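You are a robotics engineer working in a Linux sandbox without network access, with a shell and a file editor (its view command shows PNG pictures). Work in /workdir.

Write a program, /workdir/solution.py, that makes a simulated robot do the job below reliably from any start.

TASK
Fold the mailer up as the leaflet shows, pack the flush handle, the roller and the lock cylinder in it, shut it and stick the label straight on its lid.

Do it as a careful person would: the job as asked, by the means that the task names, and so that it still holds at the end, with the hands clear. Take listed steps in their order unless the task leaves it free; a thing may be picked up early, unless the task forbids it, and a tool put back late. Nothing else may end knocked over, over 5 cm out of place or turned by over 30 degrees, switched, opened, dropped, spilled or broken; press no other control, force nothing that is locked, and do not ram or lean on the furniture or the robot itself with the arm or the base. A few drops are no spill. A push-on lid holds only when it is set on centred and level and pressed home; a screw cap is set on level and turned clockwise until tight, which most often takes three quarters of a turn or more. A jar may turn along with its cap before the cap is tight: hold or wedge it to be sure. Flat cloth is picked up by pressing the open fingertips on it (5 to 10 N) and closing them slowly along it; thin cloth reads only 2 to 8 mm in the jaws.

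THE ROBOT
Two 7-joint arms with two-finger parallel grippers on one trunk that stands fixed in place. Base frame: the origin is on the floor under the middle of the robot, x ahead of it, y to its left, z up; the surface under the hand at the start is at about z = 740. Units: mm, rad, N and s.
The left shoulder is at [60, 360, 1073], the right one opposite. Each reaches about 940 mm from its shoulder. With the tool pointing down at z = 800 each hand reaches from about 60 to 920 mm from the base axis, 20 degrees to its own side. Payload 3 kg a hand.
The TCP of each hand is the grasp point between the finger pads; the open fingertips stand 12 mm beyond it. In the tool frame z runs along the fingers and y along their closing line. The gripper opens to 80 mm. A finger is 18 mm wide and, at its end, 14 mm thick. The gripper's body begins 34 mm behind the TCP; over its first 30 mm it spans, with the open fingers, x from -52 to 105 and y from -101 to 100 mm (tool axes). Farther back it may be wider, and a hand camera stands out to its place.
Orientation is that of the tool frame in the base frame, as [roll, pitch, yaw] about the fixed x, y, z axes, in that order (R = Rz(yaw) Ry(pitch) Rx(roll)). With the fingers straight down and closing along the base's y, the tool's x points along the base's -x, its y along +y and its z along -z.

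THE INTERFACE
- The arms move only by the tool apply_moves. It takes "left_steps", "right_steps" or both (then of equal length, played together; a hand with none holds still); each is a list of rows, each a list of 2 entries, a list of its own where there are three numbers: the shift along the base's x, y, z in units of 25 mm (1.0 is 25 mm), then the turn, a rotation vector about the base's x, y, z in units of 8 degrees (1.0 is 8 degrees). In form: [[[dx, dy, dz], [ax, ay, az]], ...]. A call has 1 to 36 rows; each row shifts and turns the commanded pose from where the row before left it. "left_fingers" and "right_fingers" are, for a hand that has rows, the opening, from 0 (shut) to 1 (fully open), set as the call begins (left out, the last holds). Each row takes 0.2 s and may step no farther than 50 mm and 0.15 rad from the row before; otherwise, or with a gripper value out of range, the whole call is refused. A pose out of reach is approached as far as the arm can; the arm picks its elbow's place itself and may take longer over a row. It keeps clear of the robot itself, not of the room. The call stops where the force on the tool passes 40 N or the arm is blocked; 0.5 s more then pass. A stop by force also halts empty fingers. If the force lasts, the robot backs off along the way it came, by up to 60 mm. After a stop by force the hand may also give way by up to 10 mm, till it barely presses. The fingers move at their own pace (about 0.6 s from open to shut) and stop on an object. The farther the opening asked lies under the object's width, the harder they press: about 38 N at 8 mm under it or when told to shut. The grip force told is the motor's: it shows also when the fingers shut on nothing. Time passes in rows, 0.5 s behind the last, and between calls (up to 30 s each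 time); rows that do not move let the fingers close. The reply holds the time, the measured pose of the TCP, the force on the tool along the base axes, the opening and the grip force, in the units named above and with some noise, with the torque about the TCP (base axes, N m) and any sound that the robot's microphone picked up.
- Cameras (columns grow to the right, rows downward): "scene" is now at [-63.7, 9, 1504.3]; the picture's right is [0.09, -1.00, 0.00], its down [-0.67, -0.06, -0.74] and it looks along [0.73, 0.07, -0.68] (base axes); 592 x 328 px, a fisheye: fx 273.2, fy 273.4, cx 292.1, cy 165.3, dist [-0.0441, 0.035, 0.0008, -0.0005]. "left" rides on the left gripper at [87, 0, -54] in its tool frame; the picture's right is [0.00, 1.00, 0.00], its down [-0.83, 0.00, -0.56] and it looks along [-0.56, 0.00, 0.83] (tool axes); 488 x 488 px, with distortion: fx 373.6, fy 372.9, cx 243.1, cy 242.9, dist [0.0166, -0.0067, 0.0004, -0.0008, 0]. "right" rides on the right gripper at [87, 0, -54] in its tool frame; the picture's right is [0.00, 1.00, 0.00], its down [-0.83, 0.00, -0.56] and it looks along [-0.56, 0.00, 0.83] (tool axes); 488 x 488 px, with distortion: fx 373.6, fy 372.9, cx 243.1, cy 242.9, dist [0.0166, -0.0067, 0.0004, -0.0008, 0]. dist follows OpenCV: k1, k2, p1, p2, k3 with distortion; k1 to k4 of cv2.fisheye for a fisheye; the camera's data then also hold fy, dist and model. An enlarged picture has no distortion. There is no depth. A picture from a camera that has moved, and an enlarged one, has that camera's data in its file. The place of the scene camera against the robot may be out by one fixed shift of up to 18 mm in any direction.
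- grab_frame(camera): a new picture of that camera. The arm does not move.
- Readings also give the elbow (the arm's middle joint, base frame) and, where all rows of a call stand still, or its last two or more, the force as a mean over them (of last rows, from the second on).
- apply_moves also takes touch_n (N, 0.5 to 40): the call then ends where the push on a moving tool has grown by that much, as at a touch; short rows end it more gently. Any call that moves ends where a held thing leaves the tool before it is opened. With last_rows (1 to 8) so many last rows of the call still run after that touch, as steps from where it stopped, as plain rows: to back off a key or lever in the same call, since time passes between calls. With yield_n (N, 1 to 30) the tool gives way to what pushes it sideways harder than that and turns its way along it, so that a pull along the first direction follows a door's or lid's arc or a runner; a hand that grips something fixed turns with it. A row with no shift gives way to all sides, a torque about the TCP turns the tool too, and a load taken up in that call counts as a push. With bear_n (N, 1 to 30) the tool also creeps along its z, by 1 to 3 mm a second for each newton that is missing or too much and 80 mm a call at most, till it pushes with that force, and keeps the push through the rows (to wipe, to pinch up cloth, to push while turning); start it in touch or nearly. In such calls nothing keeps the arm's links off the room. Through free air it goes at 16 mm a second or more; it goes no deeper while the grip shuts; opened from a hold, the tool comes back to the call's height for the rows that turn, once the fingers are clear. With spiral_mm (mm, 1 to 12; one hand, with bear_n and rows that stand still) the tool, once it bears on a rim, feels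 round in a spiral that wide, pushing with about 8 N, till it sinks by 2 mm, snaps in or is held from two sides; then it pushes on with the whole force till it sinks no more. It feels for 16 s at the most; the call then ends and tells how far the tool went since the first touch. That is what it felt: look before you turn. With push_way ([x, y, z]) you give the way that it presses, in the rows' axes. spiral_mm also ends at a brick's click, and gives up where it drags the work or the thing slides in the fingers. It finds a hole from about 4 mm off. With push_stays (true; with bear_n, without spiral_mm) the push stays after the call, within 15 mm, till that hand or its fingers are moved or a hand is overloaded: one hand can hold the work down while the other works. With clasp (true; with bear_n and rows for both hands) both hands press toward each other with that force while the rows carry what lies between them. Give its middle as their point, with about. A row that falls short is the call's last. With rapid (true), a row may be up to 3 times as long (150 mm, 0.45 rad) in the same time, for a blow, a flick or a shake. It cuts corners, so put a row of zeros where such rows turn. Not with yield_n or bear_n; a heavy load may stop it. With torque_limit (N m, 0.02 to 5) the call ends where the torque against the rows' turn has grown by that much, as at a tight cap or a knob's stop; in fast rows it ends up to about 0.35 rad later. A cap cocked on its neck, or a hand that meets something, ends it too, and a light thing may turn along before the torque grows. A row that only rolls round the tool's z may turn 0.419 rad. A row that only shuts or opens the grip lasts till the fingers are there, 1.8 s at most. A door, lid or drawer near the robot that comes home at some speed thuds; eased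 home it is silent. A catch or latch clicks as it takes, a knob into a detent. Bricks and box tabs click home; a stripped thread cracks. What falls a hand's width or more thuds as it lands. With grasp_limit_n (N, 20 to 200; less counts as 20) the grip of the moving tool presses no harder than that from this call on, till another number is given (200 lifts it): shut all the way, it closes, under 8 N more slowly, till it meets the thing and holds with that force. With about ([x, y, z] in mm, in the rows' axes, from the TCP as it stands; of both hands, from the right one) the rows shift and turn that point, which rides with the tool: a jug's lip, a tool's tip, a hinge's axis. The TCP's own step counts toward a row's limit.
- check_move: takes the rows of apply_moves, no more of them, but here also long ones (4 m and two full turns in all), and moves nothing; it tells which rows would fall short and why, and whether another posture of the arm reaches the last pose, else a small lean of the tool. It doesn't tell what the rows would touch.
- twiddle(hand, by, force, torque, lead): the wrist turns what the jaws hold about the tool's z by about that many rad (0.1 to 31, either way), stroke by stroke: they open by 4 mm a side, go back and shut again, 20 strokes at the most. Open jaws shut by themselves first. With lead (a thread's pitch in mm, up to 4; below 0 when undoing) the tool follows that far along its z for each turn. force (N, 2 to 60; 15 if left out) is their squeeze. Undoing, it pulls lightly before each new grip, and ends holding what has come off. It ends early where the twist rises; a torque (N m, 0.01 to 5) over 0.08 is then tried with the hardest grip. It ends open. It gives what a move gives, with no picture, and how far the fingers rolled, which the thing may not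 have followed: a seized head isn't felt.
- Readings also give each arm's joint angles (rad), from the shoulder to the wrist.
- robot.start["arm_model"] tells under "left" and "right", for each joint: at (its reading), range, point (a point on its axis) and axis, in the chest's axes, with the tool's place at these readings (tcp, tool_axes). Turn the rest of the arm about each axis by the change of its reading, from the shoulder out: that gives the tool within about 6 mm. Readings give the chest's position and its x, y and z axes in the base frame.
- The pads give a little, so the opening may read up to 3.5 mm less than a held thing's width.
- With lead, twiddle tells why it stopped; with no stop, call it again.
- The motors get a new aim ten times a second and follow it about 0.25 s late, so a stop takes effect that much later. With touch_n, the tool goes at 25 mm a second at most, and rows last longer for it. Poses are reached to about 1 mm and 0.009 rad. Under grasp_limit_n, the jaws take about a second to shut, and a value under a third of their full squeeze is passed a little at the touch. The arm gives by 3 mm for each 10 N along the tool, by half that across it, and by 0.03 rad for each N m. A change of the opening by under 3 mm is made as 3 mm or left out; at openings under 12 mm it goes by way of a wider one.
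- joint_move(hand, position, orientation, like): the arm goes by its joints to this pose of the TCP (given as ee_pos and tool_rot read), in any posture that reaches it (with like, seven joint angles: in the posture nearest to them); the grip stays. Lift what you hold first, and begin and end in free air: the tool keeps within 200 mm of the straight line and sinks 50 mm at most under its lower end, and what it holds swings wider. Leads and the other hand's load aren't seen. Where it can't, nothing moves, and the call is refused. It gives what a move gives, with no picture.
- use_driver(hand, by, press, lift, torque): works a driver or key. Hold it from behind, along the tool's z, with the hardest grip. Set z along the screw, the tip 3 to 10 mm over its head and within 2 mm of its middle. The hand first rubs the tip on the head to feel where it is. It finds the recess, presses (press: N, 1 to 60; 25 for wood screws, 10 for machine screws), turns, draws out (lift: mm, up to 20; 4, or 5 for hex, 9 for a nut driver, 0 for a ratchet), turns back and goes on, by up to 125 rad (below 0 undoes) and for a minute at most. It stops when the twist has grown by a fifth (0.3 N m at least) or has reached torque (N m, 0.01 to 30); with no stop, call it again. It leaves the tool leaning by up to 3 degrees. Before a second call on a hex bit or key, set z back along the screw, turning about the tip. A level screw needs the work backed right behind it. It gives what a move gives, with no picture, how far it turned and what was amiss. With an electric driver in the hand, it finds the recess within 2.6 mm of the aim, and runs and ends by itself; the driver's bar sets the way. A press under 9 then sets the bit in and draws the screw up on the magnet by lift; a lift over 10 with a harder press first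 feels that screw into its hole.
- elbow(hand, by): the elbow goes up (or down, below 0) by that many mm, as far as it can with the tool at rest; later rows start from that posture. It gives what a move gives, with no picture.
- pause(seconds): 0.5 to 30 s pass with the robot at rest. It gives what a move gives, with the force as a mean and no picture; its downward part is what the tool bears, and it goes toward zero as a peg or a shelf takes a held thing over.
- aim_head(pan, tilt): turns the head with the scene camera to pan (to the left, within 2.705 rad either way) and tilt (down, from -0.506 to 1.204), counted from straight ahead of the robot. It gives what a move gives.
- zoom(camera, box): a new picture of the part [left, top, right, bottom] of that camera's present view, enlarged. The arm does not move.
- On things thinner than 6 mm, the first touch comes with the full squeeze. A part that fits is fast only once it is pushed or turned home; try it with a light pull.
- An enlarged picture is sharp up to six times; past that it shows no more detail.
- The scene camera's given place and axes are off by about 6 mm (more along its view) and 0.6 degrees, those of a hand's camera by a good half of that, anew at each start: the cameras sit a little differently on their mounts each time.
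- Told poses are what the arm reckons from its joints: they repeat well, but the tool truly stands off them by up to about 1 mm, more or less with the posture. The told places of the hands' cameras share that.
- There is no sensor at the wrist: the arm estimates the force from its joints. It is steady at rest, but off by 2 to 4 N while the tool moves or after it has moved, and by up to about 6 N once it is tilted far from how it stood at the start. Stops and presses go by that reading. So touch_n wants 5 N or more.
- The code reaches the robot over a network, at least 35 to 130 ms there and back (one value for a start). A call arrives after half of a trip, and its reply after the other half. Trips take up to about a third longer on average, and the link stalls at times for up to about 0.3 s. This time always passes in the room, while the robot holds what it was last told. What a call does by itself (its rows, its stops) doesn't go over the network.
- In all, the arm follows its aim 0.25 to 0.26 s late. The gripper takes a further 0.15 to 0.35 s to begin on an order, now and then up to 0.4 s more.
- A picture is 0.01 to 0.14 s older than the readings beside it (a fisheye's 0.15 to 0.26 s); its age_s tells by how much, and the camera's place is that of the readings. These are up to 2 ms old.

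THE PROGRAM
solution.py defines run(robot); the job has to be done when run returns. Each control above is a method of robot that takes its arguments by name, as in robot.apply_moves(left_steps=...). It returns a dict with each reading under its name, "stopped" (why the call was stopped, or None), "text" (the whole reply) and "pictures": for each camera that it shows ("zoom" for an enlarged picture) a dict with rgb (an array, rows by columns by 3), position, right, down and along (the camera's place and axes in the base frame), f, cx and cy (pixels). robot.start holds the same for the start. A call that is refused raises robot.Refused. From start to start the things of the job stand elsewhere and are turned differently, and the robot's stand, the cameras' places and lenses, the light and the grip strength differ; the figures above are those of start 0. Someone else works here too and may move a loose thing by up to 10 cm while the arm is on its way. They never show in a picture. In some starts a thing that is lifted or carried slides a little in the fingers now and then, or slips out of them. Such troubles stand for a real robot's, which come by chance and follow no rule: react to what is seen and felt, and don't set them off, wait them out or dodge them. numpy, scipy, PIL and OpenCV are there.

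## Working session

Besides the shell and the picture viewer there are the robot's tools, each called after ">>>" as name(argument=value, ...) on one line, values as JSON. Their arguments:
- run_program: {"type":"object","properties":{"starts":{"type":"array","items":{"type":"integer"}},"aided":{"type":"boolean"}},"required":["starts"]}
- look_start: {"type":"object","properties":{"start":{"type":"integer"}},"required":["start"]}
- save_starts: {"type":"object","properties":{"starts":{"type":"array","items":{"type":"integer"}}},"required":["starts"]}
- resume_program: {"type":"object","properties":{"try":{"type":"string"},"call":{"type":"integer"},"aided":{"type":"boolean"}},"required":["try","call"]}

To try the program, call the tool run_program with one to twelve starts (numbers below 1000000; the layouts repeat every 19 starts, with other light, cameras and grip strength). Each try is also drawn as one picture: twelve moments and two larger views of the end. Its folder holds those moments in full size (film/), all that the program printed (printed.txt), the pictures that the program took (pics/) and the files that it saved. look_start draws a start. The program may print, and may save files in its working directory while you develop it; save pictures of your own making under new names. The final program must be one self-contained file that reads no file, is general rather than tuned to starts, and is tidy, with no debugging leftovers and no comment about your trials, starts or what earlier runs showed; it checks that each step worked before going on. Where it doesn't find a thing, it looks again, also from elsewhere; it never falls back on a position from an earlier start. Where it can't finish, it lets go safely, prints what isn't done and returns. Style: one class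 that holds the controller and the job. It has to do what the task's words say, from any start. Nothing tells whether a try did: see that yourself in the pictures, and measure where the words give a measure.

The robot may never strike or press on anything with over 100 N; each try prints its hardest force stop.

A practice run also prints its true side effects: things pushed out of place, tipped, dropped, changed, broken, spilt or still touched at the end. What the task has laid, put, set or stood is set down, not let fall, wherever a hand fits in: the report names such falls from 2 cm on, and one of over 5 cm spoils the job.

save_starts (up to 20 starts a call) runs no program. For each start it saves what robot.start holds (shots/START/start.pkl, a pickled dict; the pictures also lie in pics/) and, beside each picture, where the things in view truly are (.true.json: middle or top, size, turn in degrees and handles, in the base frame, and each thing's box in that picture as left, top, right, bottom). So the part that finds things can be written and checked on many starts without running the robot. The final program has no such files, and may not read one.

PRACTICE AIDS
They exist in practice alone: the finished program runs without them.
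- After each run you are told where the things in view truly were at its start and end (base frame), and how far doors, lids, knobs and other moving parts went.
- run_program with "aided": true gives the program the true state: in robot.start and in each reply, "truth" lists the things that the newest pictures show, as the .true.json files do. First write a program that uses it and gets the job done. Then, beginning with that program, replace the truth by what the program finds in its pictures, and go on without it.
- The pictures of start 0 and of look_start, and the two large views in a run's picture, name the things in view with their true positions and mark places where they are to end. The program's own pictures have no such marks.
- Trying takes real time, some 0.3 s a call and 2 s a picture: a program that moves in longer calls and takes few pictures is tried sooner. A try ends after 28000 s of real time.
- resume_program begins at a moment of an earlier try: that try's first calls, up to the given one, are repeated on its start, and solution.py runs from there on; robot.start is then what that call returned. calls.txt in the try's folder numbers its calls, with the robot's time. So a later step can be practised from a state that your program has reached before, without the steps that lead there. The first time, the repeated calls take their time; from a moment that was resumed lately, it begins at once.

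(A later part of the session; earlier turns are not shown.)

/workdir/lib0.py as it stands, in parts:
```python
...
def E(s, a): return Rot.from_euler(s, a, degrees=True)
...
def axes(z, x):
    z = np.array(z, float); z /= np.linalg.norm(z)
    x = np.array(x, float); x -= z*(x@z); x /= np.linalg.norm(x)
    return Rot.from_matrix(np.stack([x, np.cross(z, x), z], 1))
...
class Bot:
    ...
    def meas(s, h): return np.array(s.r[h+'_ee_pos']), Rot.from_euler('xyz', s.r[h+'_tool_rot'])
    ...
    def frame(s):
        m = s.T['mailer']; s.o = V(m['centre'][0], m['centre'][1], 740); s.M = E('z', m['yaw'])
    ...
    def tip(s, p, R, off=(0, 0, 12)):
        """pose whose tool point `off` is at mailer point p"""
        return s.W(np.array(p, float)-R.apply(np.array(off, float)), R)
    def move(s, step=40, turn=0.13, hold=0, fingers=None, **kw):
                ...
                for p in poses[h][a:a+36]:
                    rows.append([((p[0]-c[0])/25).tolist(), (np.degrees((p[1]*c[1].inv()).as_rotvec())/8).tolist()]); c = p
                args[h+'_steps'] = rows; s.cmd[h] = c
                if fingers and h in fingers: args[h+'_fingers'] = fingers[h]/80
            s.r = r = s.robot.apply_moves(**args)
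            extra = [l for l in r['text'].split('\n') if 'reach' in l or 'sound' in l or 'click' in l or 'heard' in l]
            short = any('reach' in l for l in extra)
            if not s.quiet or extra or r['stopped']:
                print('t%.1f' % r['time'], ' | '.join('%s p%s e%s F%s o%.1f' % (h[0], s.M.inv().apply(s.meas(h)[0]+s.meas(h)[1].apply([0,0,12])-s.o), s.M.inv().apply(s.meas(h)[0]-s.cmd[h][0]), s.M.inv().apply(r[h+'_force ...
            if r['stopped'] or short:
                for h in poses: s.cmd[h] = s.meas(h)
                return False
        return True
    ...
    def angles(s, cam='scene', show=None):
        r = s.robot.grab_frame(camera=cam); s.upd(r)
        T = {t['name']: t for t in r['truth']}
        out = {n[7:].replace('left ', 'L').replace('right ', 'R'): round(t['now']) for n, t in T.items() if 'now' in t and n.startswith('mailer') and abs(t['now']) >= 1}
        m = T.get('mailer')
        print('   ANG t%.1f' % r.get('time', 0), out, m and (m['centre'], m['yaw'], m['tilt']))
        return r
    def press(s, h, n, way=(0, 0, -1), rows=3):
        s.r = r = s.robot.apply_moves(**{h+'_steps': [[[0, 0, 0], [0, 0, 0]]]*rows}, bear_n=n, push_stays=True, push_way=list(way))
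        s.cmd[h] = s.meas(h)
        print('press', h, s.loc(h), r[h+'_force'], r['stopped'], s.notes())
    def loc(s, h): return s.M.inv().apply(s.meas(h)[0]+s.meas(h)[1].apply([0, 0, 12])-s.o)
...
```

View /workdir/v/a.png

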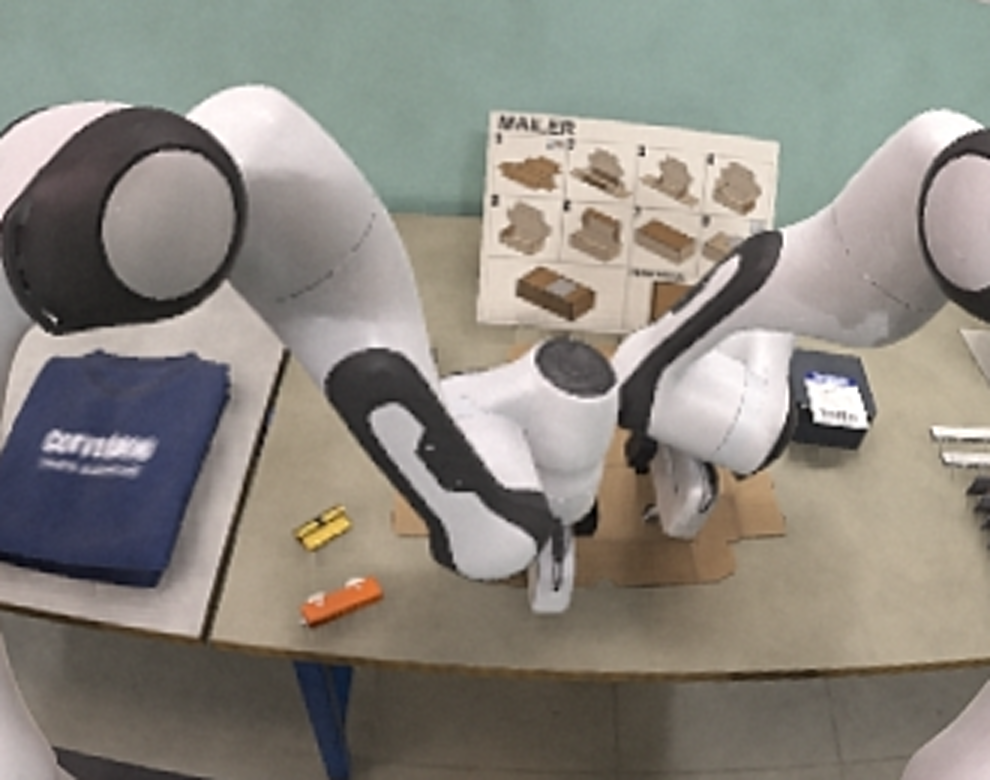

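```bash
cd /workdir; python3 - <<'EOF'
s=open('/workdir/lib0.py').read()
s=s.replace("print('t%.1f' % r['time'], ' | '","print(' | '")
s=s.replace("print('   ANG t%.1f' % r.get('time', 0), out,","print('   ANG', out,")
open('/workdir/lib0.py','w').write(s)
EOF
cat > exp.py <<'EOF'
def run(robot):
    b = Bot(robot); b.frame(); b.quiet = True
    Rh = E('y', 30)*axes([0, 0, -1], [-1, 0, 0])
    Rl = E('x', 4)*E('y', -12)*axes([0, 0, -1], [-1, 0, 0])
    X = -75
    pad = (0, -40, 12)
    b.move(right=b.tip([65, 10, 150], Rh), left=b.tip([X, -125, 150], Rl, pad), fingers={'left': 80, 'right': 60})
    b.move(right=b.tip([65, 10, 12], Rh), left=b.tip([X, -125, 6], Rl, pad))
    b.move(right=b.tip([65, 10, 5], Rh), step=3)
    b.press('right', 21)
    b.quiet = False
    b.move(left=b.tip([X, -121, 2.], Rl, pad), hold=2)
    def arc(q, L=54): return b.tip([X, -56.5-L*np.cos(np.radians(q)), 2+56*np.sin(np.radians(q))], Rl, pad)
    b.move(left=arc(0), step=3, hold=2)
    prev = 0
    for a in (20, 40, 60):
        b.move(left=[arc(q) for q in np.linspace(prev, a, 11)[1:]], step=5, hold=2); prev = a
        b.angles()
    b.quiet = True
    b.move(left=b.tip([X, -115, 40], Rl, pad), step=3, hold=2); b.angles()
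    robot.pause(seconds=10); b.angles()
    for y, z in ((-58, 40), (-43, 35), (-30, 30)):
        b.move(left=b.tip([X, y, z], Rl, pad), step=5, hold=2); b.angles()
        b.move(left=b.tip([X, y-35, z], Rl, pad), step=5, hold=2); b.angles()
    robot.pause(seconds=20); b.angles()
EOF
cat lib0.py exp.py > solution.py
```

```text
(no output)
```

>>> run_program(starts=[10], aided=true)

```text
start 10: the program ran to its end; ended at 70 s after 30 calls; force stops 1, the hardest at 40 N; side effects: sp box is still touched; picture: runs/017_start10/film.png
truly, at the start (base frame, mm): mailer middle [531.0, -124.0, 741.0], turned -86.0 degrees; flush handle middle [750.0, 133.0, 748.0], turned 94.0 degrees; mailer inside top [535.0, -124.0, 743.0], turned -86.0 degrees; roller middle [375.0, 151.0, 748.0], turned 123.0 degrees; lock cylinder middle [467.0, 181.0, 747.0], turned -46.0 degrees; label middle [656.0, -441.0, 815.0], turned -95.0 degrees; mailer right outer wall middle [541.0, -262.0, 741.0], turned to -0.0 degrees (shut 90.0, open 0.0); mailer right front ear middle [456.0, -259.0, 741.0], turned to -0.0 degrees (shut 90.0, open 0.0); mailer right wall top middle [543.0, -295.0, 741.0], turned to 0.0 degrees (shut 90.0, open 0.0); mailer front wall middle [446.0, -130.0, 741.0], turned to 0.0 degrees (shut 90.0, open 0.0); mailer right inner wall middle [545.0, -327.0, 741.0], turned to 0.0 degrees (shut 90.0, open 0.0); mailer right back ear middle [625.0, -248.0, 741.0], turned to 0.0 degrees (shut 90.0, open 0.0); mailer back wall middle [617.0, -118.0, 741.0], turned to -0.0 degrees (shut 90.0, open 0.0); mailer right lid wing middle [710.0, -231.0, 741.0], turned to 0.0 degrees (shut 90.0, open 0.0); mailer lid middle [701.0, -113.0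, 741.0], turned to -0.0 degrees (shut 90.0, open 0.0); mailer left front ear middle [438.0, 0.0, 741.0], turned to -0.0 degrees (shut 90.0, open 0.0)
truly, at the end (base frame, mm): mailer middle [534.0, -124.0, 741.0], turned -87.0 degrees; flush handle middle [750.0, 133.0, 748.0], turned 94.0 degrees; mailer inside top [538.0, -124.0, 743.0], turned -87.0 degrees; roller middle [375.0, 151.0, 748.0], turned 123.0 degrees; lock cylinder middle [467.0, 181.0, 747.0], turned -46.0 degrees; label middle [656.0, -441.0, 815.0], turned -95.0 degrees; mailer left outer wall middle [527.0, 14.0, 742.0], turned to 0.0 degrees (shut 90.0, open 0.0); mailer left front ear middle [442.0, 1.0, 742.0], turned to 0.0 degrees (shut 90.0, open 0.0); mailer front wall middle [448.0, -129.0, 742.0], turned to 0.3 degrees (shut 90.0, open 0.0); mailer back wall middle [620.0, -120.0, 741.0], turned to -0.0 degrees (shut 90.0, open 0.0); mailer left wall top middle [525.0, 46.0, 742.0], turned to -0.0 degrees (shut 90.0, open 0.0); mailer right front ear middle [456.0, -258.0, 742.0], turned to 0.0 degrees (shut 90.0, open 0.0); mailer left back ear middle [612.0, 10.0, 741.0], turned to 0.0 degrees (shut 90.0, open 0.0); mailer right inner wall middle [545.0, -327.0, 742.0], turned to -0.0 degrees (shut 90.0, open 0.0); mailer left inner wall middle [523.0, 79.0, 742.0], turned to -0.0 degrees (shut 90.0, open 0.0); mailer lid middle [704.0, -115.0, 741.0], turned to -0.0 degrees (shut 90.0, open 0.0)
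truly, parts that move: mailer right outer wall turns from 90 (shut) to 0 (open) degrees: -0 at the start, -0 to -0 on the way, 0 at the end; mailer right front ear turns from 90 (shut) to 0 (open) degrees: -0 at the start, -0 to -0 on the way, 0 at the end; mailer right wall top turns from 90 (shut) to 0 (open) degrees: 0 at the start, 0 to 0 on the way, -0 at the end; mailer front wall turns from 90 (shut) to 0 (open) degrees: 0 at the start, 0 to 0.4 on the way, 0.3 at the end; mailer right inner wall turns from 90 (shut) to 0 (open) degrees: 0 at the start, 0 to 0 on the way, -0 at the end; mailer right back ear turns from 90 (shut) to 0 (open) degrees: 0 at the start, 0 to 0 on the way, 0 at the end; mailer back wall turns from 90 (shut) to 0 (open) degrees: -0 at the start, -0 to -0 on the way, -0 at the end; mailer right lid wing turns from 90 (shut) to 0 (open) degrees: 0 at the start, 0 to 0 on the way, 0 at the end
press right [64.6 10.1  7.6] [-4.7, 0.8, 20.1] None 
l p[-75.3 -81.    5.3] e[-0.3  0.1  0.5] F[-0.3 -2.5  3.7] o80.0  
l p[-75.4 -73.5   5.1] e[-0.4 -2.7  0.3] F[-3.  -5.8  4.7] o80.0  
l p[-76.3 -72.    5.3] e[ -1.3  -4.5 -18.7] F[ 0.1 -2.5 -1.3] o80.0 stopped in row 3 (right hand): the force on the tool passed its limit at 40 N (the readings are from after the stop); the commanded pose is now the measured one 
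   ANG {} ([534.0, -124.0, 741.0], -87.0, 0)
l p[-74.7 -57.6  40.6] e[ 0.3  0.3 -0.2] F[-0.6 -0.7 -0.1] o80.0  
   ANG {} ([534.0, -124.0, 741.0], -87.0, 0)
l p[-74.8 -43.6  53.6] e[ 0.2 -0.   0.3] F[-0.9 -1.9 -0.6] o80.0  
   ANG {} ([534.0, -124.0, 741.0], -87.0, 0)
   ANG {} ([534.0, -124.0, 741.0], -87.0, 0)
   ANG {} ([534.0, -124.0, 741.0], -87.0, 0)
   ANG {} ([534.0, -124.0, 741.0], -87.0, 0)
   ANG {} ([534.0, -124.0, 741.0], -87.0, 0)
   ANG {} ([534.0, -124.0, 741.0], -87.0, 0)
   ANG {} ([534.0, -124.0, 741.0], -87.0, 0)
   ANG {} ([534.0, -124.0, 741.0], -87.0, 0)
   ANG {} ([534.0, -124.0, 741.0], -87.0, 0)
   ANG {} ([534.0, -124.0, 741.0], -87.0, 0)
```

```bash
cd /workdir; cat > exp.py <<'EOF'
def run(robot):
    b = Bot(robot); b.frame(); b.quiet = True
    Rh = E('y', 30)*axes([0, 0, -1], [-1, 0, 0])
    Rl = E('x', 4)*E('y', -5)*axes([0, 0, -1], [-1, 0, 0])
    X = -55
    pad = (0, -40, 12)
    def show():
        r = b.r; f = lambda v: b.M.inv().apply(v)
        print('L', f(b.meas('left')[0]-b.cmd['left'][0]), f(r['left_force']), 'R', b.loc('right'), f(r['right_force']), f(r['right_torque'])*10)
    b.move(right=b.tip([65, 10, 150], Rh), left=b.tip([X, -125, 150], Rl, pad), fingers={'left': 80, 'right': 60})
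    b.move(right=b.tip([65, 10, 12], Rh), left=b.tip([X, -125, 6], Rl, pad))
    b.move(right=b.tip([65, 10, 6.5], Rh), step=3)
    b.press('right', 16)
    b.move(left=b.tip([X, -121, 2.3], Rl, pad), hold=2); show()
    def arc(q, L=54): return b.tip([X, -56.5-L*np.cos(np.radians(q)), 2.3+56*np.sin(np.radians(q))], Rl, pad)
    for L in (58, 56, 54.5):
        b.move(left=arc(0, L), step=3, hold=2); show()
    prev = 0
    for a in (3, 10, 20, 40, 60):
        b.move(left=[arc(q) for q in np.linspace(prev, a, 6)[1:]], step=5, hold=2); prev = a; show()
        if a > 5: b.angles()
    b.move(left=b.tip([X, -115, 40], Rl, pad), step=3, hold=2); b.angles()
    if b.T['mailer front wall']['now'] < 10: return
    robot.pause(seconds=10); b.angles()
    for y, z in ((-58, 40), (-43, 35), (-30, 30)):
        b.move(left=b.tip([X, y, z], Rl, pad), step=5, hold=2); b.angles()
        b.move(left=b.tip([X, y-35, z], Rl, pad), step=5, hold=2); b.angles()
    robot.pause(seconds=20); b.angles()
EOF
cat lib0.py exp.py > solution.py
```

```text
(no output)
```

>>> run_program(starts=[10], aided=true)

```text
start 10: the program ran to its end; ended at 26 s after 19 calls; force stops 0; side effects: sp box is still touched; picture: runs/018_start10/film.png
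truly, at the start (base frame, mm): mailer middle [531.0, -124.0, 741.0], turned -86.0 degrees; flush handle middle [750.0, 133.0, 748.0], turned 94.0 degrees; mailer inside top [535.0, -124.0, 743.0], turned -86.0 degrees; roller middle [375.0, 151.0, 748.0], turned 123.0 degrees; lock cylinder middle [467.0, 181.0, 747.0], turned -46.0 degrees; label middle [656.0, -441.0, 815.0], turned -95.0 degrees; mailer right outer wall middle [541.0, -262.0, 741.0], turned to -0.0 degrees (shut 90.0, open 0.0); mailer right front ear middle [456.0, -259.0, 741.0], turned to -0.0 degrees (shut 90.0, open 0.0); mailer right wall top middle [543.0, -295.0, 741.0], turned to 0.0 degrees (shut 90.0, open 0.0); mailer front wall middle [446.0, -130.0, 741.0], turned to 0.0 degrees (shut 90.0, open 0.0); mailer right inner wall middle [545.0, -327.0, 741.0], turned to 0.0 degrees (shut 90.0, open 0.0); mailer right back ear middle [625.0, -248.0, 741.0], turned to 0.0 degrees (shut 90.0, open 0.0); mailer back wall middle [617.0, -118.0, 741.0], turned to -0.0 degrees (shut 90.0, open 0.0); mailer right lid wing middle [710.0, -231.0, 741.0], turned to 0.0 degrees (shut 90.0, open 0.0); mailer lid middle [701.0, -113.0, 741.0], turned to -0.0 degrees (shut 90.0, open 0.0); mailer left front ear middle [438.0, 0.0, 741.0], turned to -0.0 degrees (shut 90.0, open 0.0)
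truly, at the end (base frame, mm): mailer middle [534.0, -124.0, 741.0], turned -87.0 degrees; flush handle middle [750.0, 133.0, 748.0], turned 94.0 degrees; mailer inside top [538.0, -124.0, 743.0], turned -87.0 degrees; roller middle [375.0, 151.0, 748.0], turned 123.0 degrees; lock cylinder middle [467.0, 181.0, 747.0], turned -46.0 degrees; label middle [656.0, -441.0, 815.0], turned -95.0 degrees; mailer front wall middle [448.0, -129.0, 742.0], turned to 0.2 degrees (shut 90.0, open 0.0); mailer left front ear middle [442.0, 1.0, 742.0], turned to -0.0 degrees (shut 90.0, open 0.0); mailer back wall middle [620.0, -119.0, 741.0], turned to 0.0 degrees (shut 90.0, open 0.0); mailer right front ear middle [457.0, -259.0, 742.0], turned to 0.0 degrees (shut 90.0, open 0.0); mailer left outer wall middle [526.0, 14.0, 741.0], turned to -0.0 degrees (shut 90.0, open 0.0); mailer right inner wall middle [545.0, -327.0, 742.0], turned to -0.0 degrees (shut 90.0, open 0.0); mailer left wall top middle [524.0, 46.0, 742.0], turned to 0.0 degrees (shut 90.0, open 0.0); mailer right lid wing middle [711.0, -233.0, 741.0], turned to 0.0 degrees (shut 90.0, open 0.0); mailer left inner wall middle [522.0, 79.0, 742.0], turned to 0.0 degrees (shut 90.0, open 0.0); mailer lid middle [704.0, -115.0, 742.0], turned to -0.0 degrees (shut 90.0, open 0.0)
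truly, parts that move: mailer right outer wall turns from 90 (shut) to 0 (open) degrees: -0 at the start, -0 to -0 on the way, 0 at the end; mailer right front ear turns from 90 (shut) to 0 (open) degrees: -0 at the start, -0 to -0 on the way, 0 at the end; mailer right wall top turns from 90 (shut) to 0 (open) degrees: 0 at the start, 0 to 0 on the way, -0 at the end; mailer front wall turns from 90 (shut) to 0 (open) degrees: 0 at the start, 0 to 0.2 on the way, 0.2 at the end; mailer right inner wall turns from 90 (shut) to 0 (open) degrees: 0 at the start, 0 to 0 on the way, -0 at the end; mailer right back ear turns from 90 (shut) to 0 (open) degrees: 0 at the start, 0 to 0 on the way, 0 at the end; mailer back wall turns from 90 (shut) to 0 (open) degrees: -0 at the start, -0 to -0 on the way, 0 at the end; mailer right lid wing turns from 90 (shut) to 0 (open) degrees: 0 at the start, 0 to 0 on the way, 0 at the end
press right [65.3  9.7  7.7] [-2.8, 0.8, 14.8] None 
L [-0.5 -0.3 -0.2] [ 0.4 -1.7  2.3] R [65.3  9.7  7.6] [-1.  -3.  15.3] [-4.1  0.5  1.6]
L [-0.6 -0.4  0.1] [-0.  -1.8 -0.1] R [65.3  9.8  7.6] [-1.  -2.9 15.4] [-4.2  0.4  1.6]
L [-0.6 -0.3 -0.3] [-0.  -3.5  0. ] R [65.5 10.4  7.6] [-1.4 -1.1 15. ] [-3.9 -0.3  1.2]
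L [-0.7 -0.6 -0.2] [-0.6 -3.8  0.1] R [65.6 11.1  7.6] [-1.5  0.2 15. ] [-3.7 -0.2  0.6]
L [-0.5 -0.4 -0.1] [-2.4 -1.9 -0.1] R [65.6 11.2  7.5] [-0.7  0.6 17.1] [-3.9 -0.5  0.6]
L [-1.  -0.2 -0.2] [-2.1 -2.1  0.8] R [65.6 11.2  7.5] [-0.5  0.8 17.1] [-3.9 -0.5  0.7]
   ANG {} ([534.0, -124.0, 741.0], -87.0, 0)
L [-0.6  0.1 -0.5] [-0.9 -0.3 -0.2] R [65.6 11.2  7.6] [-0.6  1.4 14.8] [-3.6 -0.4  0.9]
   ANG {} ([534.0, -124.0, 741.0], -87.0, 0)
L [-0.5 -0.3 -0.2] [-2.3 -1.4 -1.5] R [65.6 11.2  7.5] [-0.5  0.7 17.1] [-3.9 -0.4  0.8]
   ANG {} ([534.0, -124.0, 741.0], -87.0, 0)
L [-0.2 -0.7 -0.1] [-1.2 -1.1  0.7] R [65.6 11.2  7.5] [-0.6  0.7 17.2] [-4.  -0.5  0.9]
   ANG {} ([534.0, -124.0, 741.0], -87.0, 0)
   ANG {} ([534.0, -124.0, 741.0], -87.0, 0)
```

```bash
cd /workdir; cat > exp.py <<'EOF'
def run(robot):
    b = Bot(robot); b.frame(); b.quiet = True
    Rh = E('y', 30)*axes([0, 0, -1], [-1, 0, 0])
    Rl = E('x', 4)*E('y', -5)*axes([0, 0, -1], [-1, 0, 0])
    X = -55
    pad = (0, -40, 12)
    def show():
        r = b.r; f = lambda v: b.M.inv().apply(v)
        print('L', f(b.meas('left')[0]-b.cmd['left'][0]), f(r['left_force']), 'R', b.loc('right'), f(r['right_force']))
    b.move(right=b.tip([65, 10, 150], Rh), left=b.tip([X, -125, 150], Rl, pad), fingers={'left': 80, 'right': 60})
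    b.move(right=b.tip([65, 10, 12], Rh), left=b.tip([X, -125, 6], Rl, pad))
    H = b.tip([65, 10, 0.5], Rh)
    b.move(right=H, left=b.tip([X, -121, 2.3], Rl, pad), step=3, hold=2); show()
    def arc(q, L=49): return b.tip([X, -56.5+9.5-58.5*np.cos(np.radians(q)), 2.3+58*np.sin(np.radians(q))], Rl, pad)
    b.move(right=H, left=arc(0), step=3, hold=2); show()
    prev = 0
    for a in (10, 20, 40, 60):
        b.move(right=H, left=[arc(q) for q in np.linspace(prev, a, 6)[1:]], step=5, hold=2); prev = a; show()
        b.angles()
    b.move(right=H, left=b.tip([X, -115, 40], Rl, pad), step=3, hold=2); b.angles()
    if b.T['mailer front wall']['now'] < 10: return
    robot.pause(seconds=10); b.angles()
    for y, z in ((-58, 40), (-43, 35), (-30, 30)):
        b.move(right=H, left=b.tip([X, y, z], Rl, pad), step=5, hold=2); b.angles()
        b.move(right=H, left=b.tip([X, y-35, z], Rl, pad), step=5, hold=2); b.angles()
    robot.pause(seconds=20); b.angles()
EOF
cat lib0.py exp.py > solution.py
```

```text
(no output)
```

>>> run_program(starts=[10], aided=true)

```text
start 10: the program ran to its end; ended at 21 s after 14 calls; force stops 0; side effects: sp box is still touched; picture: runs/019_start10/film.png
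truly, at the start (base frame, mm): mailer middle [531.0, -124.0, 741.0], turned -86.0 degrees; flush handle middle [750.0, 133.0, 748.0], turned 94.0 degrees; mailer inside top [535.0, -124.0, 743.0], turned -86.0 degrees; roller middle [375.0, 151.0, 748.0], turned 123.0 degrees; lock cylinder middle [467.0, 181.0, 747.0], turned -46.0 degrees; label middle [656.0, -441.0, 815.0], turned -95.0 degrees; mailer right outer wall middle [541.0, -262.0, 741.0], turned to -0.0 degrees (shut 90.0, open 0.0); mailer right front ear middle [456.0, -259.0, 741.0], turned to -0.0 degrees (shut 90.0, open 0.0); mailer right wall top middle [543.0, -295.0, 741.0], turned to 0.0 degrees (shut 90.0, open 0.0); mailer front wall middle [446.0, -130.0, 741.0], turned to 0.0 degrees (shut 90.0, open 0.0); mailer right inner wall middle [545.0, -327.0, 741.0], turned to 0.0 degrees (shut 90.0, open 0.0); mailer right back ear middle [625.0, -248.0, 741.0], turned to 0.0 degrees (shut 90.0, open 0.0); mailer back wall middle [617.0, -118.0, 741.0], turned to -0.0 degrees (shut 90.0, open 0.0); mailer right lid wing middle [710.0, -231.0, 741.0], turned to 0.0 degrees (shut 90.0, open 0.0); mailer lid middle [701.0, -113.0, 741.0], turned to -0.0 degrees (shut 90.0, open 0.0); mailer left front ear middle [438.0, 0.0, 741.0], turned to -0.0 degrees (shut 90.0, open 0.0)
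truly, at the end (base frame, mm): mailer middle [537.0, -125.0, 741.0], turned -88.0 degrees; flush handle middle [750.0, 133.0, 748.0], turned 94.0 degrees; mailer inside top [541.0, -124.0, 743.0], turned -88.0 degrees; roller middle [375.0, 151.0, 748.0], turned 123.0 degrees; lock cylinder middle [467.0, 181.0, 747.0], turned -46.0 degrees; label middle [656.0, -441.0, 815.0], turned -95.0 degrees; mailer right outer wall middle [541.0, -262.0, 742.0], turned to 0.0 degrees (shut 90.0, open 0.0); mailer front wall middle [451.0, -127.0, 742.0], turned to 0.1 degrees (shut 90.0, open 0.0); mailer back wall middle [623.0, -122.0, 741.0], turned to 0.0 degrees (shut 90.0, open 0.0); mailer right front ear middle [456.0, -257.0, 742.0], turned to 0.0 degrees (shut 90.0, open 0.0); mailer left outer wall middle [533.0, 13.0, 741.0], turned to 0.0 degrees (shut 90.0, open 0.0); mailer right inner wall middle [543.0, -328.0, 742.0], turned to -0.0 degrees (shut 90.0, open 0.0); mailer left wall top middle [532.0, 46.0, 742.0], turned to -0.0 degrees (shut 90.0, open 0.0); mailer lid middle [707.0, -119.0, 742.0], turned to -0.0 degrees (shut 90.0, open 0.0); mailer left inner wall middle [531.0, 79.0, 742.0], turned to -0.0 degrees (shut 90.0, open 0.0); mailer left back ear middle [618.0, 8.0, 742.0], turned to -0.0 degrees (shut 90.0, open 0.0)
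truly, parts that move: mailer right outer wall turns from 90 (shut) to 0 (open) degrees: -0 at the start, -0 to -0 on the way, 0 at the end; mailer right front ear turns from 90 (shut) to 0 (open) degrees: -0 at the start, -0 to -0 on the way, 0 at the end; mailer right wall top turns from 90 (shut) to 0 (open) degrees: 0 at the start, 0 to 0 on the way, -0 at the end; mailer front wall turns from 90 (shut) to 0 (open) degrees: 0 at the start, 0 to 0.1 on the way, 0.1 at the end; mailer right inner wall turns from 90 (shut) to 0 (open) degrees: 0 at the start, 0 to 0 on the way, -0 at the end; mailer right back ear turns from 90 (shut) to 0 (open) degrees: 0 at the start, 0 to 0 on the way, 0 at the end; mailer back wall turns from 90 (shut) to 0 (open) degrees: -0 at the start, -0 to -0 on the way, 0 at the end; mailer right lid wing turns from 90 (shut) to 0 (open) degrees: 0 at the start, 0 to 0 on the way, 0 at the end
L [-0.3 -0.4 -0.4] [-2.7  0.8  1.2] R [65.2  9.6  7.5] [-1.9 -5.1 18. ]
L [-1.1 -1.3 -0.6] [-1.  -5.   2.2] R [66.2 12.2  7.7] [ 0.3  0.7 16.6]
L [-1.3 -0.2 -0.8] [-1.8 -0.7 -0.2] R [66.2 12.3  7.7] [ 0.4  0.5 16.9]
   ANG {} ([537.0, -125.0, 741.0], -88.0, 0)
L [-0.6  0.  -0.3] [-0.7  0.1 -0.9] R [66.2 12.3  7.7] [ 0.3  0.6 16.9]
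   ANG {} ([537.0, -125.0, 741.0], -88.0, 0)
L [-0.7 -0.1  0. ] [-0.4 -1.5  1.3] R [66.2 12.3  7.7] [ 0.4  0.6 17. ]
   ANG {} ([537.0, -125.0, 741.0], -88.0, 0)
L [-1.   0.2 -0.6] [ 0.1  0.8 -0.2] R [66.2 12.3  7.7] [ 0.3  0.6 17. ]
   ANG {} ([537.0, -125.0, 741.0], -88.0, 0)
   ANG {} ([537.0, -125.0, 741.0], -88.0, 0)
```

```bash
cd /workdir && cat lib0.py && cat exp.py && ls runs | tail -5
```

```text
import numpy as np, cv2, pickle, json
from scipy.spatial.transform import Rotation as Rot, Slerp
np.set_printoptions(precision=1, suppress=True, linewidth=200)
def E(s, a): return Rot.from_euler(s, a, degrees=True)
def V(*a): return np.array(a, float)
def axes(z, x):
    z = np.array(z, float); z /= np.linalg.norm(z)
    x = np.array(x, float); x -= z*(x@z); x /= np.linalg.norm(x)
    return Rot.from_matrix(np.stack([x, np.cross(z, x), z], 1))
DOWN = axes([0, 0, -1], [-1, 0, 0])
HANDS = ('left', 'right')
class Bot:
    def __init__(s, robot):
        s.robot = robot; s.r = robot.start
        s.cmd = {h: s.meas(h) for h in HANDS}
        s.T = {}
        s.upd(s.r)
        s.quiet = False
    def meas(s, h): return np.array(s.r[h+'_ee_pos']), Rot.from_euler('xyz', s.r[h+'_tool_rot'])
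    def upd(s, r):
        for t in r.get('truth') or []: s.T[t['name']] = t
    def frame(s):
        m = s.T['mailer']; s.o = V(m['centre'][0], m['centre'][1], 740); s.M = E('z', m['yaw'])
    def W(s, p, R=None):
        q = s.o+s.M.apply(np.array(p, float))
        return q if R is None else (q, s.M*R)
    def tip(s, p, R, off=(0, 0, 12)):
        """pose whose tool point `off` is at mailer point p"""
        return s.W(np.array(p, float)-R.apply(np.array(off, float)), R)
    def move(s, step=40, turn=0.13, hold=0, fingers=None, **kw):
        paths = {h: kw.pop(h) for h in HANDS if h in kw}
        paths = {h: ([w] if isinstance(w, tuple) else list(w)) for h, w in paths.items()}
        n = max(len(w) for w in paths.values())
        for h, w in paths.items(): w += [w[-1]]*(n-len(w))
        cur = {h: s.cmd[h] for h in paths}; poses = {h: [] for h in paths}
        for i in range(n):
            k = 1
            for h, w in paths.items():
                k = max(k, int(np.ceil(np.linalg.norm(w[i][0]-cur[h][0])/step)), int(np.ceil((w[i][1]*cur[h][1].inv()).magnitude()/turn)))
            for h, w in paths.items():
                rv = (w[i][1]*cur[h][1].inv()).as_rotvec()
                for j in range(1, k+1): poses[h].append((cur[h][0]+(w[i][0]-cur[h][0])*j/k, Rot.from_rotvec(rv*j/k)*cur[h][1]))
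                cur[h] = w[i]
        for h in poses: poses[h] += [poses[h][-1]]*hold
        N = len(poses[h])
        for a in range(0, N, 36):
            args = dict(kw)
            for h in poses:
                rows = []; c = s.cmd[h]
                for p in poses[h][a:a+36]:
                    rows.append([((p[0]-c[0])/25).tolist(), (np.degrees((p[1]*c[1].inv()).as_rotvec())/8).tolist()]); c = p
                args[h+'_steps'] = rows; s.cmd[h] = c
                if fingers and h in fingers: args[h+'_fingers'] = fingers[h]/80
            s.r = r = s.robot.apply_moves(**args)
            extra = [l for l in r['text'].split('\n') if 'reach' in l or 'sound' in l or 'click' in l or 'heard' in l]
            short = any('reach' in l for l in extra)
            if not s.quiet or extra or r['stopped']:
                print(' | '.join('%s p%s e%s F%s o%.1f' % (h[0], s.M.inv().apply(s.meas(h)[0]+s.meas(h)[1].apply([0,0,12])-s.o), s.M.inv().apply(s.meas(h)[0]-s.cmd[h][0]), s.M.inv().apply(r[h+'_force']), r[h+'_opening']) for h in (HANDS if s.both else poses)), r['stopped'] or '', ' '.join(extra))
            if r['stopped'] or short:
                for h in poses: s.cmd[h] = s.meas(h)
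                return False
        return True
    both = False
    def angles(s, cam='scene', show=None):
        r = s.robot.grab_frame(camera=cam); s.upd(r)
        T = {t['name']: t for t in r['truth']}
        out = {n[7:].replace('left ', 'L').replace('right ', 'R'): round(t['now']) for n, t in T.items() if 'now' in t and n.startswith('mailer') and abs(t['now']) >= 1}
        m = T.get('mailer')
        print('   ANG', out, m and (m['centre'], m['yaw'], m['tilt']))
        return r
    def press(s, h, n, way=(0, 0, -1), rows=3):
        s.r = r = s.robot.apply_moves(**{h+'_steps': [[[0, 0, 0], [0, 0, 0]]]*rows}, bear_n=n, push_stays=True, push_way=list(way))
        s.cmd[h] = s.meas(h)
        print('press', h, s.loc(h), r[h+'_force'], r['stopped'], s.notes())
    def loc(s, h): return s.M.inv().apply(s.meas(h)[0]+s.meas(h)[1].apply([0, 0, 12])-s.o)
    def notes(s):
        return ' '.join(l for l in s.r['text'].split('\n') if not l.startswith(('time', 'left_', 'right_', 'chest', 'head', 'left joints', 'right joints')))
def run(robot):
    b = Bot(robot); b.frame(); b.quiet = True
    Rh = E('y', 30)*axes([0, 0, -1], [-1, 0, 0])
    Rl = E('x', 4)*E('y', -5)*axes([0, 0, -1], [-1, 0, 0])
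    X = -55
    pad = (0, -40, 12)
    def show():
        r = b.r; f = lambda v: b.M.inv().apply(v)
        print('L', f(b.meas('left')[0]-b.cmd['left'][0]), f(r['left_force']), 'R', b.loc('right'), f(r['right_force']))
    b.move(right=b.tip([65, 10, 150], Rh), left=b.tip([X, -125, 150], Rl, pad), fingers={'left': 80, 'right': 60})
    b.move(right=b.tip([65, 10, 12], Rh), left=b.tip([X, -125, 6], Rl, pad))
    H = b.tip([65, 10, 0.5], Rh)
    b.move(right=H, left=b.tip([X, -121, 2.3], Rl, pad), step=3, hold=2); show()
    def arc(q, L=49): return b.tip([X, -56.5+9.5-58.5*np.cos(np.radians(q)), 2.3+58*np.sin(np.radians(q))], Rl, pad)
    b.move(right=H, left=arc(0), step=3, hold=2); show()
    prev = 0
    for a in (10, 20, 40, 60):
        b.move(right=H, left=[arc(q) for q in np.linspace(prev, a, 6)[1:]], step=5, hold=2); prev = a; show()
        b.angles()
    b.move(right=H, left=b.tip([X, -115, 40], Rl, pad), step=3, hold=2); b.angles()
    if b.T['mailer front wall']['now'] < 10: return
    robot.pause(seconds=10); b.angles()
    for y, z in ((-58, 40), (-43, 35), (-30, 30)):
        b.move(right=H, left=b.tip([X, y, z], Rl, pad), step=5, hold=2); b.angles()
        b.move(right=H, left=b.tip([X, y-35, z], Rl, pad), step=5, hold=2); b.angles()
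    robot.pause(seconds=20); b.angles()
015_start10
016_start10
017_start10
018_start10
019_start10
```

```bash
cd /workdir && cat dev.py && cat mont.py && ls v | head -100 && ls start0 start0/pics
```

```text
import numpy as np, cv2, json
def load(path):
    c=json.load(open(path[:-4]+'.json'))
    c={k:(np.array(v) if isinstance(v,list) else v) for k,v in c.items()}
    c['rgb']=cv2.imread(path)[:,:,::-1].copy()
    return c
def project(c,P):
    d=np.asarray(P,float)-c['position']
    x=d@c['right']; y=d@c['down']; z=d@c['along']
    a=x/z; b=y/z
    m=c.get('model')
    if m=='fisheye':
        r=np.hypot(a,b)+1e-12; t=np.arctan(r); k=c['dist']
        s=t*(1+k[0]*t**2+k[1]*t**4+k[2]*t**6+k[3]*t**8)/r
        a=a*s;b=b*s
    elif m=='radial':
        k1,k2,p1,p2,k3=c['dist']; r2=a*a+b*b; s=1+k1*r2+k2*r2**2+k3*r2**3
        a,b=a*s+2*p1*a*b+p2*(r2+2*a*a), b*s+p1*(r2+2*b*b)+2*p2*a*b
    return np.stack([c['f']*a+c['cx'],c.get('fy',c['f'])*b+c['cy']],-1)
def ortho(c,o,yaw,xr,yr,z,res):
    xs=np.arange(xr[0],xr[1],res); ys=np.arange(yr[1],yr[0],-res)
    X,Y=np.meshgrid(xs,ys); t=np.radians(yaw)
    P=np.stack([o[0]+X*np.cos(t)-Y*np.sin(t),o[1]+X*np.sin(t)+Y*np.cos(t),X*0+z],-1)
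    uv=project(c,P).astype(np.float32)
    return cv2.remap(c['rgb'],uv[...,0],uv[...,1],cv2.INTER_CUBIC)
import cv2, numpy as np, sys
def mont(files, out, cols=3, scale=1.0, rot=False):
    a=[cv2.imread(f) for f in files]
    if rot: a=[cv2.rotate(x,cv2.ROTATE_180) for x in a]
    a=[cv2.resize(x,None,fx=scale,fy=scale,interpolation=cv2.INTER_AREA if scale<1 else cv2.INTER_CUBIC) for x in a]
    for x,f in zip(a,files): cv2.putText(x,f.split('/')[-1][:-4],(3,14),cv2.FONT_HERSHEY_SIMPLEX,0.5,(0,255,255),1)
    h=max(x.shape[0] for x in a); w=max(x.shape[1] for x in a)
    a=[np.pad(x,((0,h-x.shape[0]),(0,w-x.shape[1]),(0,0))) for x in a]
    while len(a)%cols: a.append(a[0]*0)
    cv2.imwrite(out,np.vstack([np.hstack(a[i:i+cols]) for i in range(0,len(a),cols)]))
if __name__=='__main__':
    mont(sys.argv[4:],sys.argv[1],int(sys.argv[2]),abs(float(sys.argv[3])),float(sys.argv[3])<0)
a.png
b.png
c.png
m0.png
m1.png
m2.png
start0:
pics

start0/pics:
000_left.json
000_left.png
000_right.json
000_right.png
000_scene.json
000_scene.png
```

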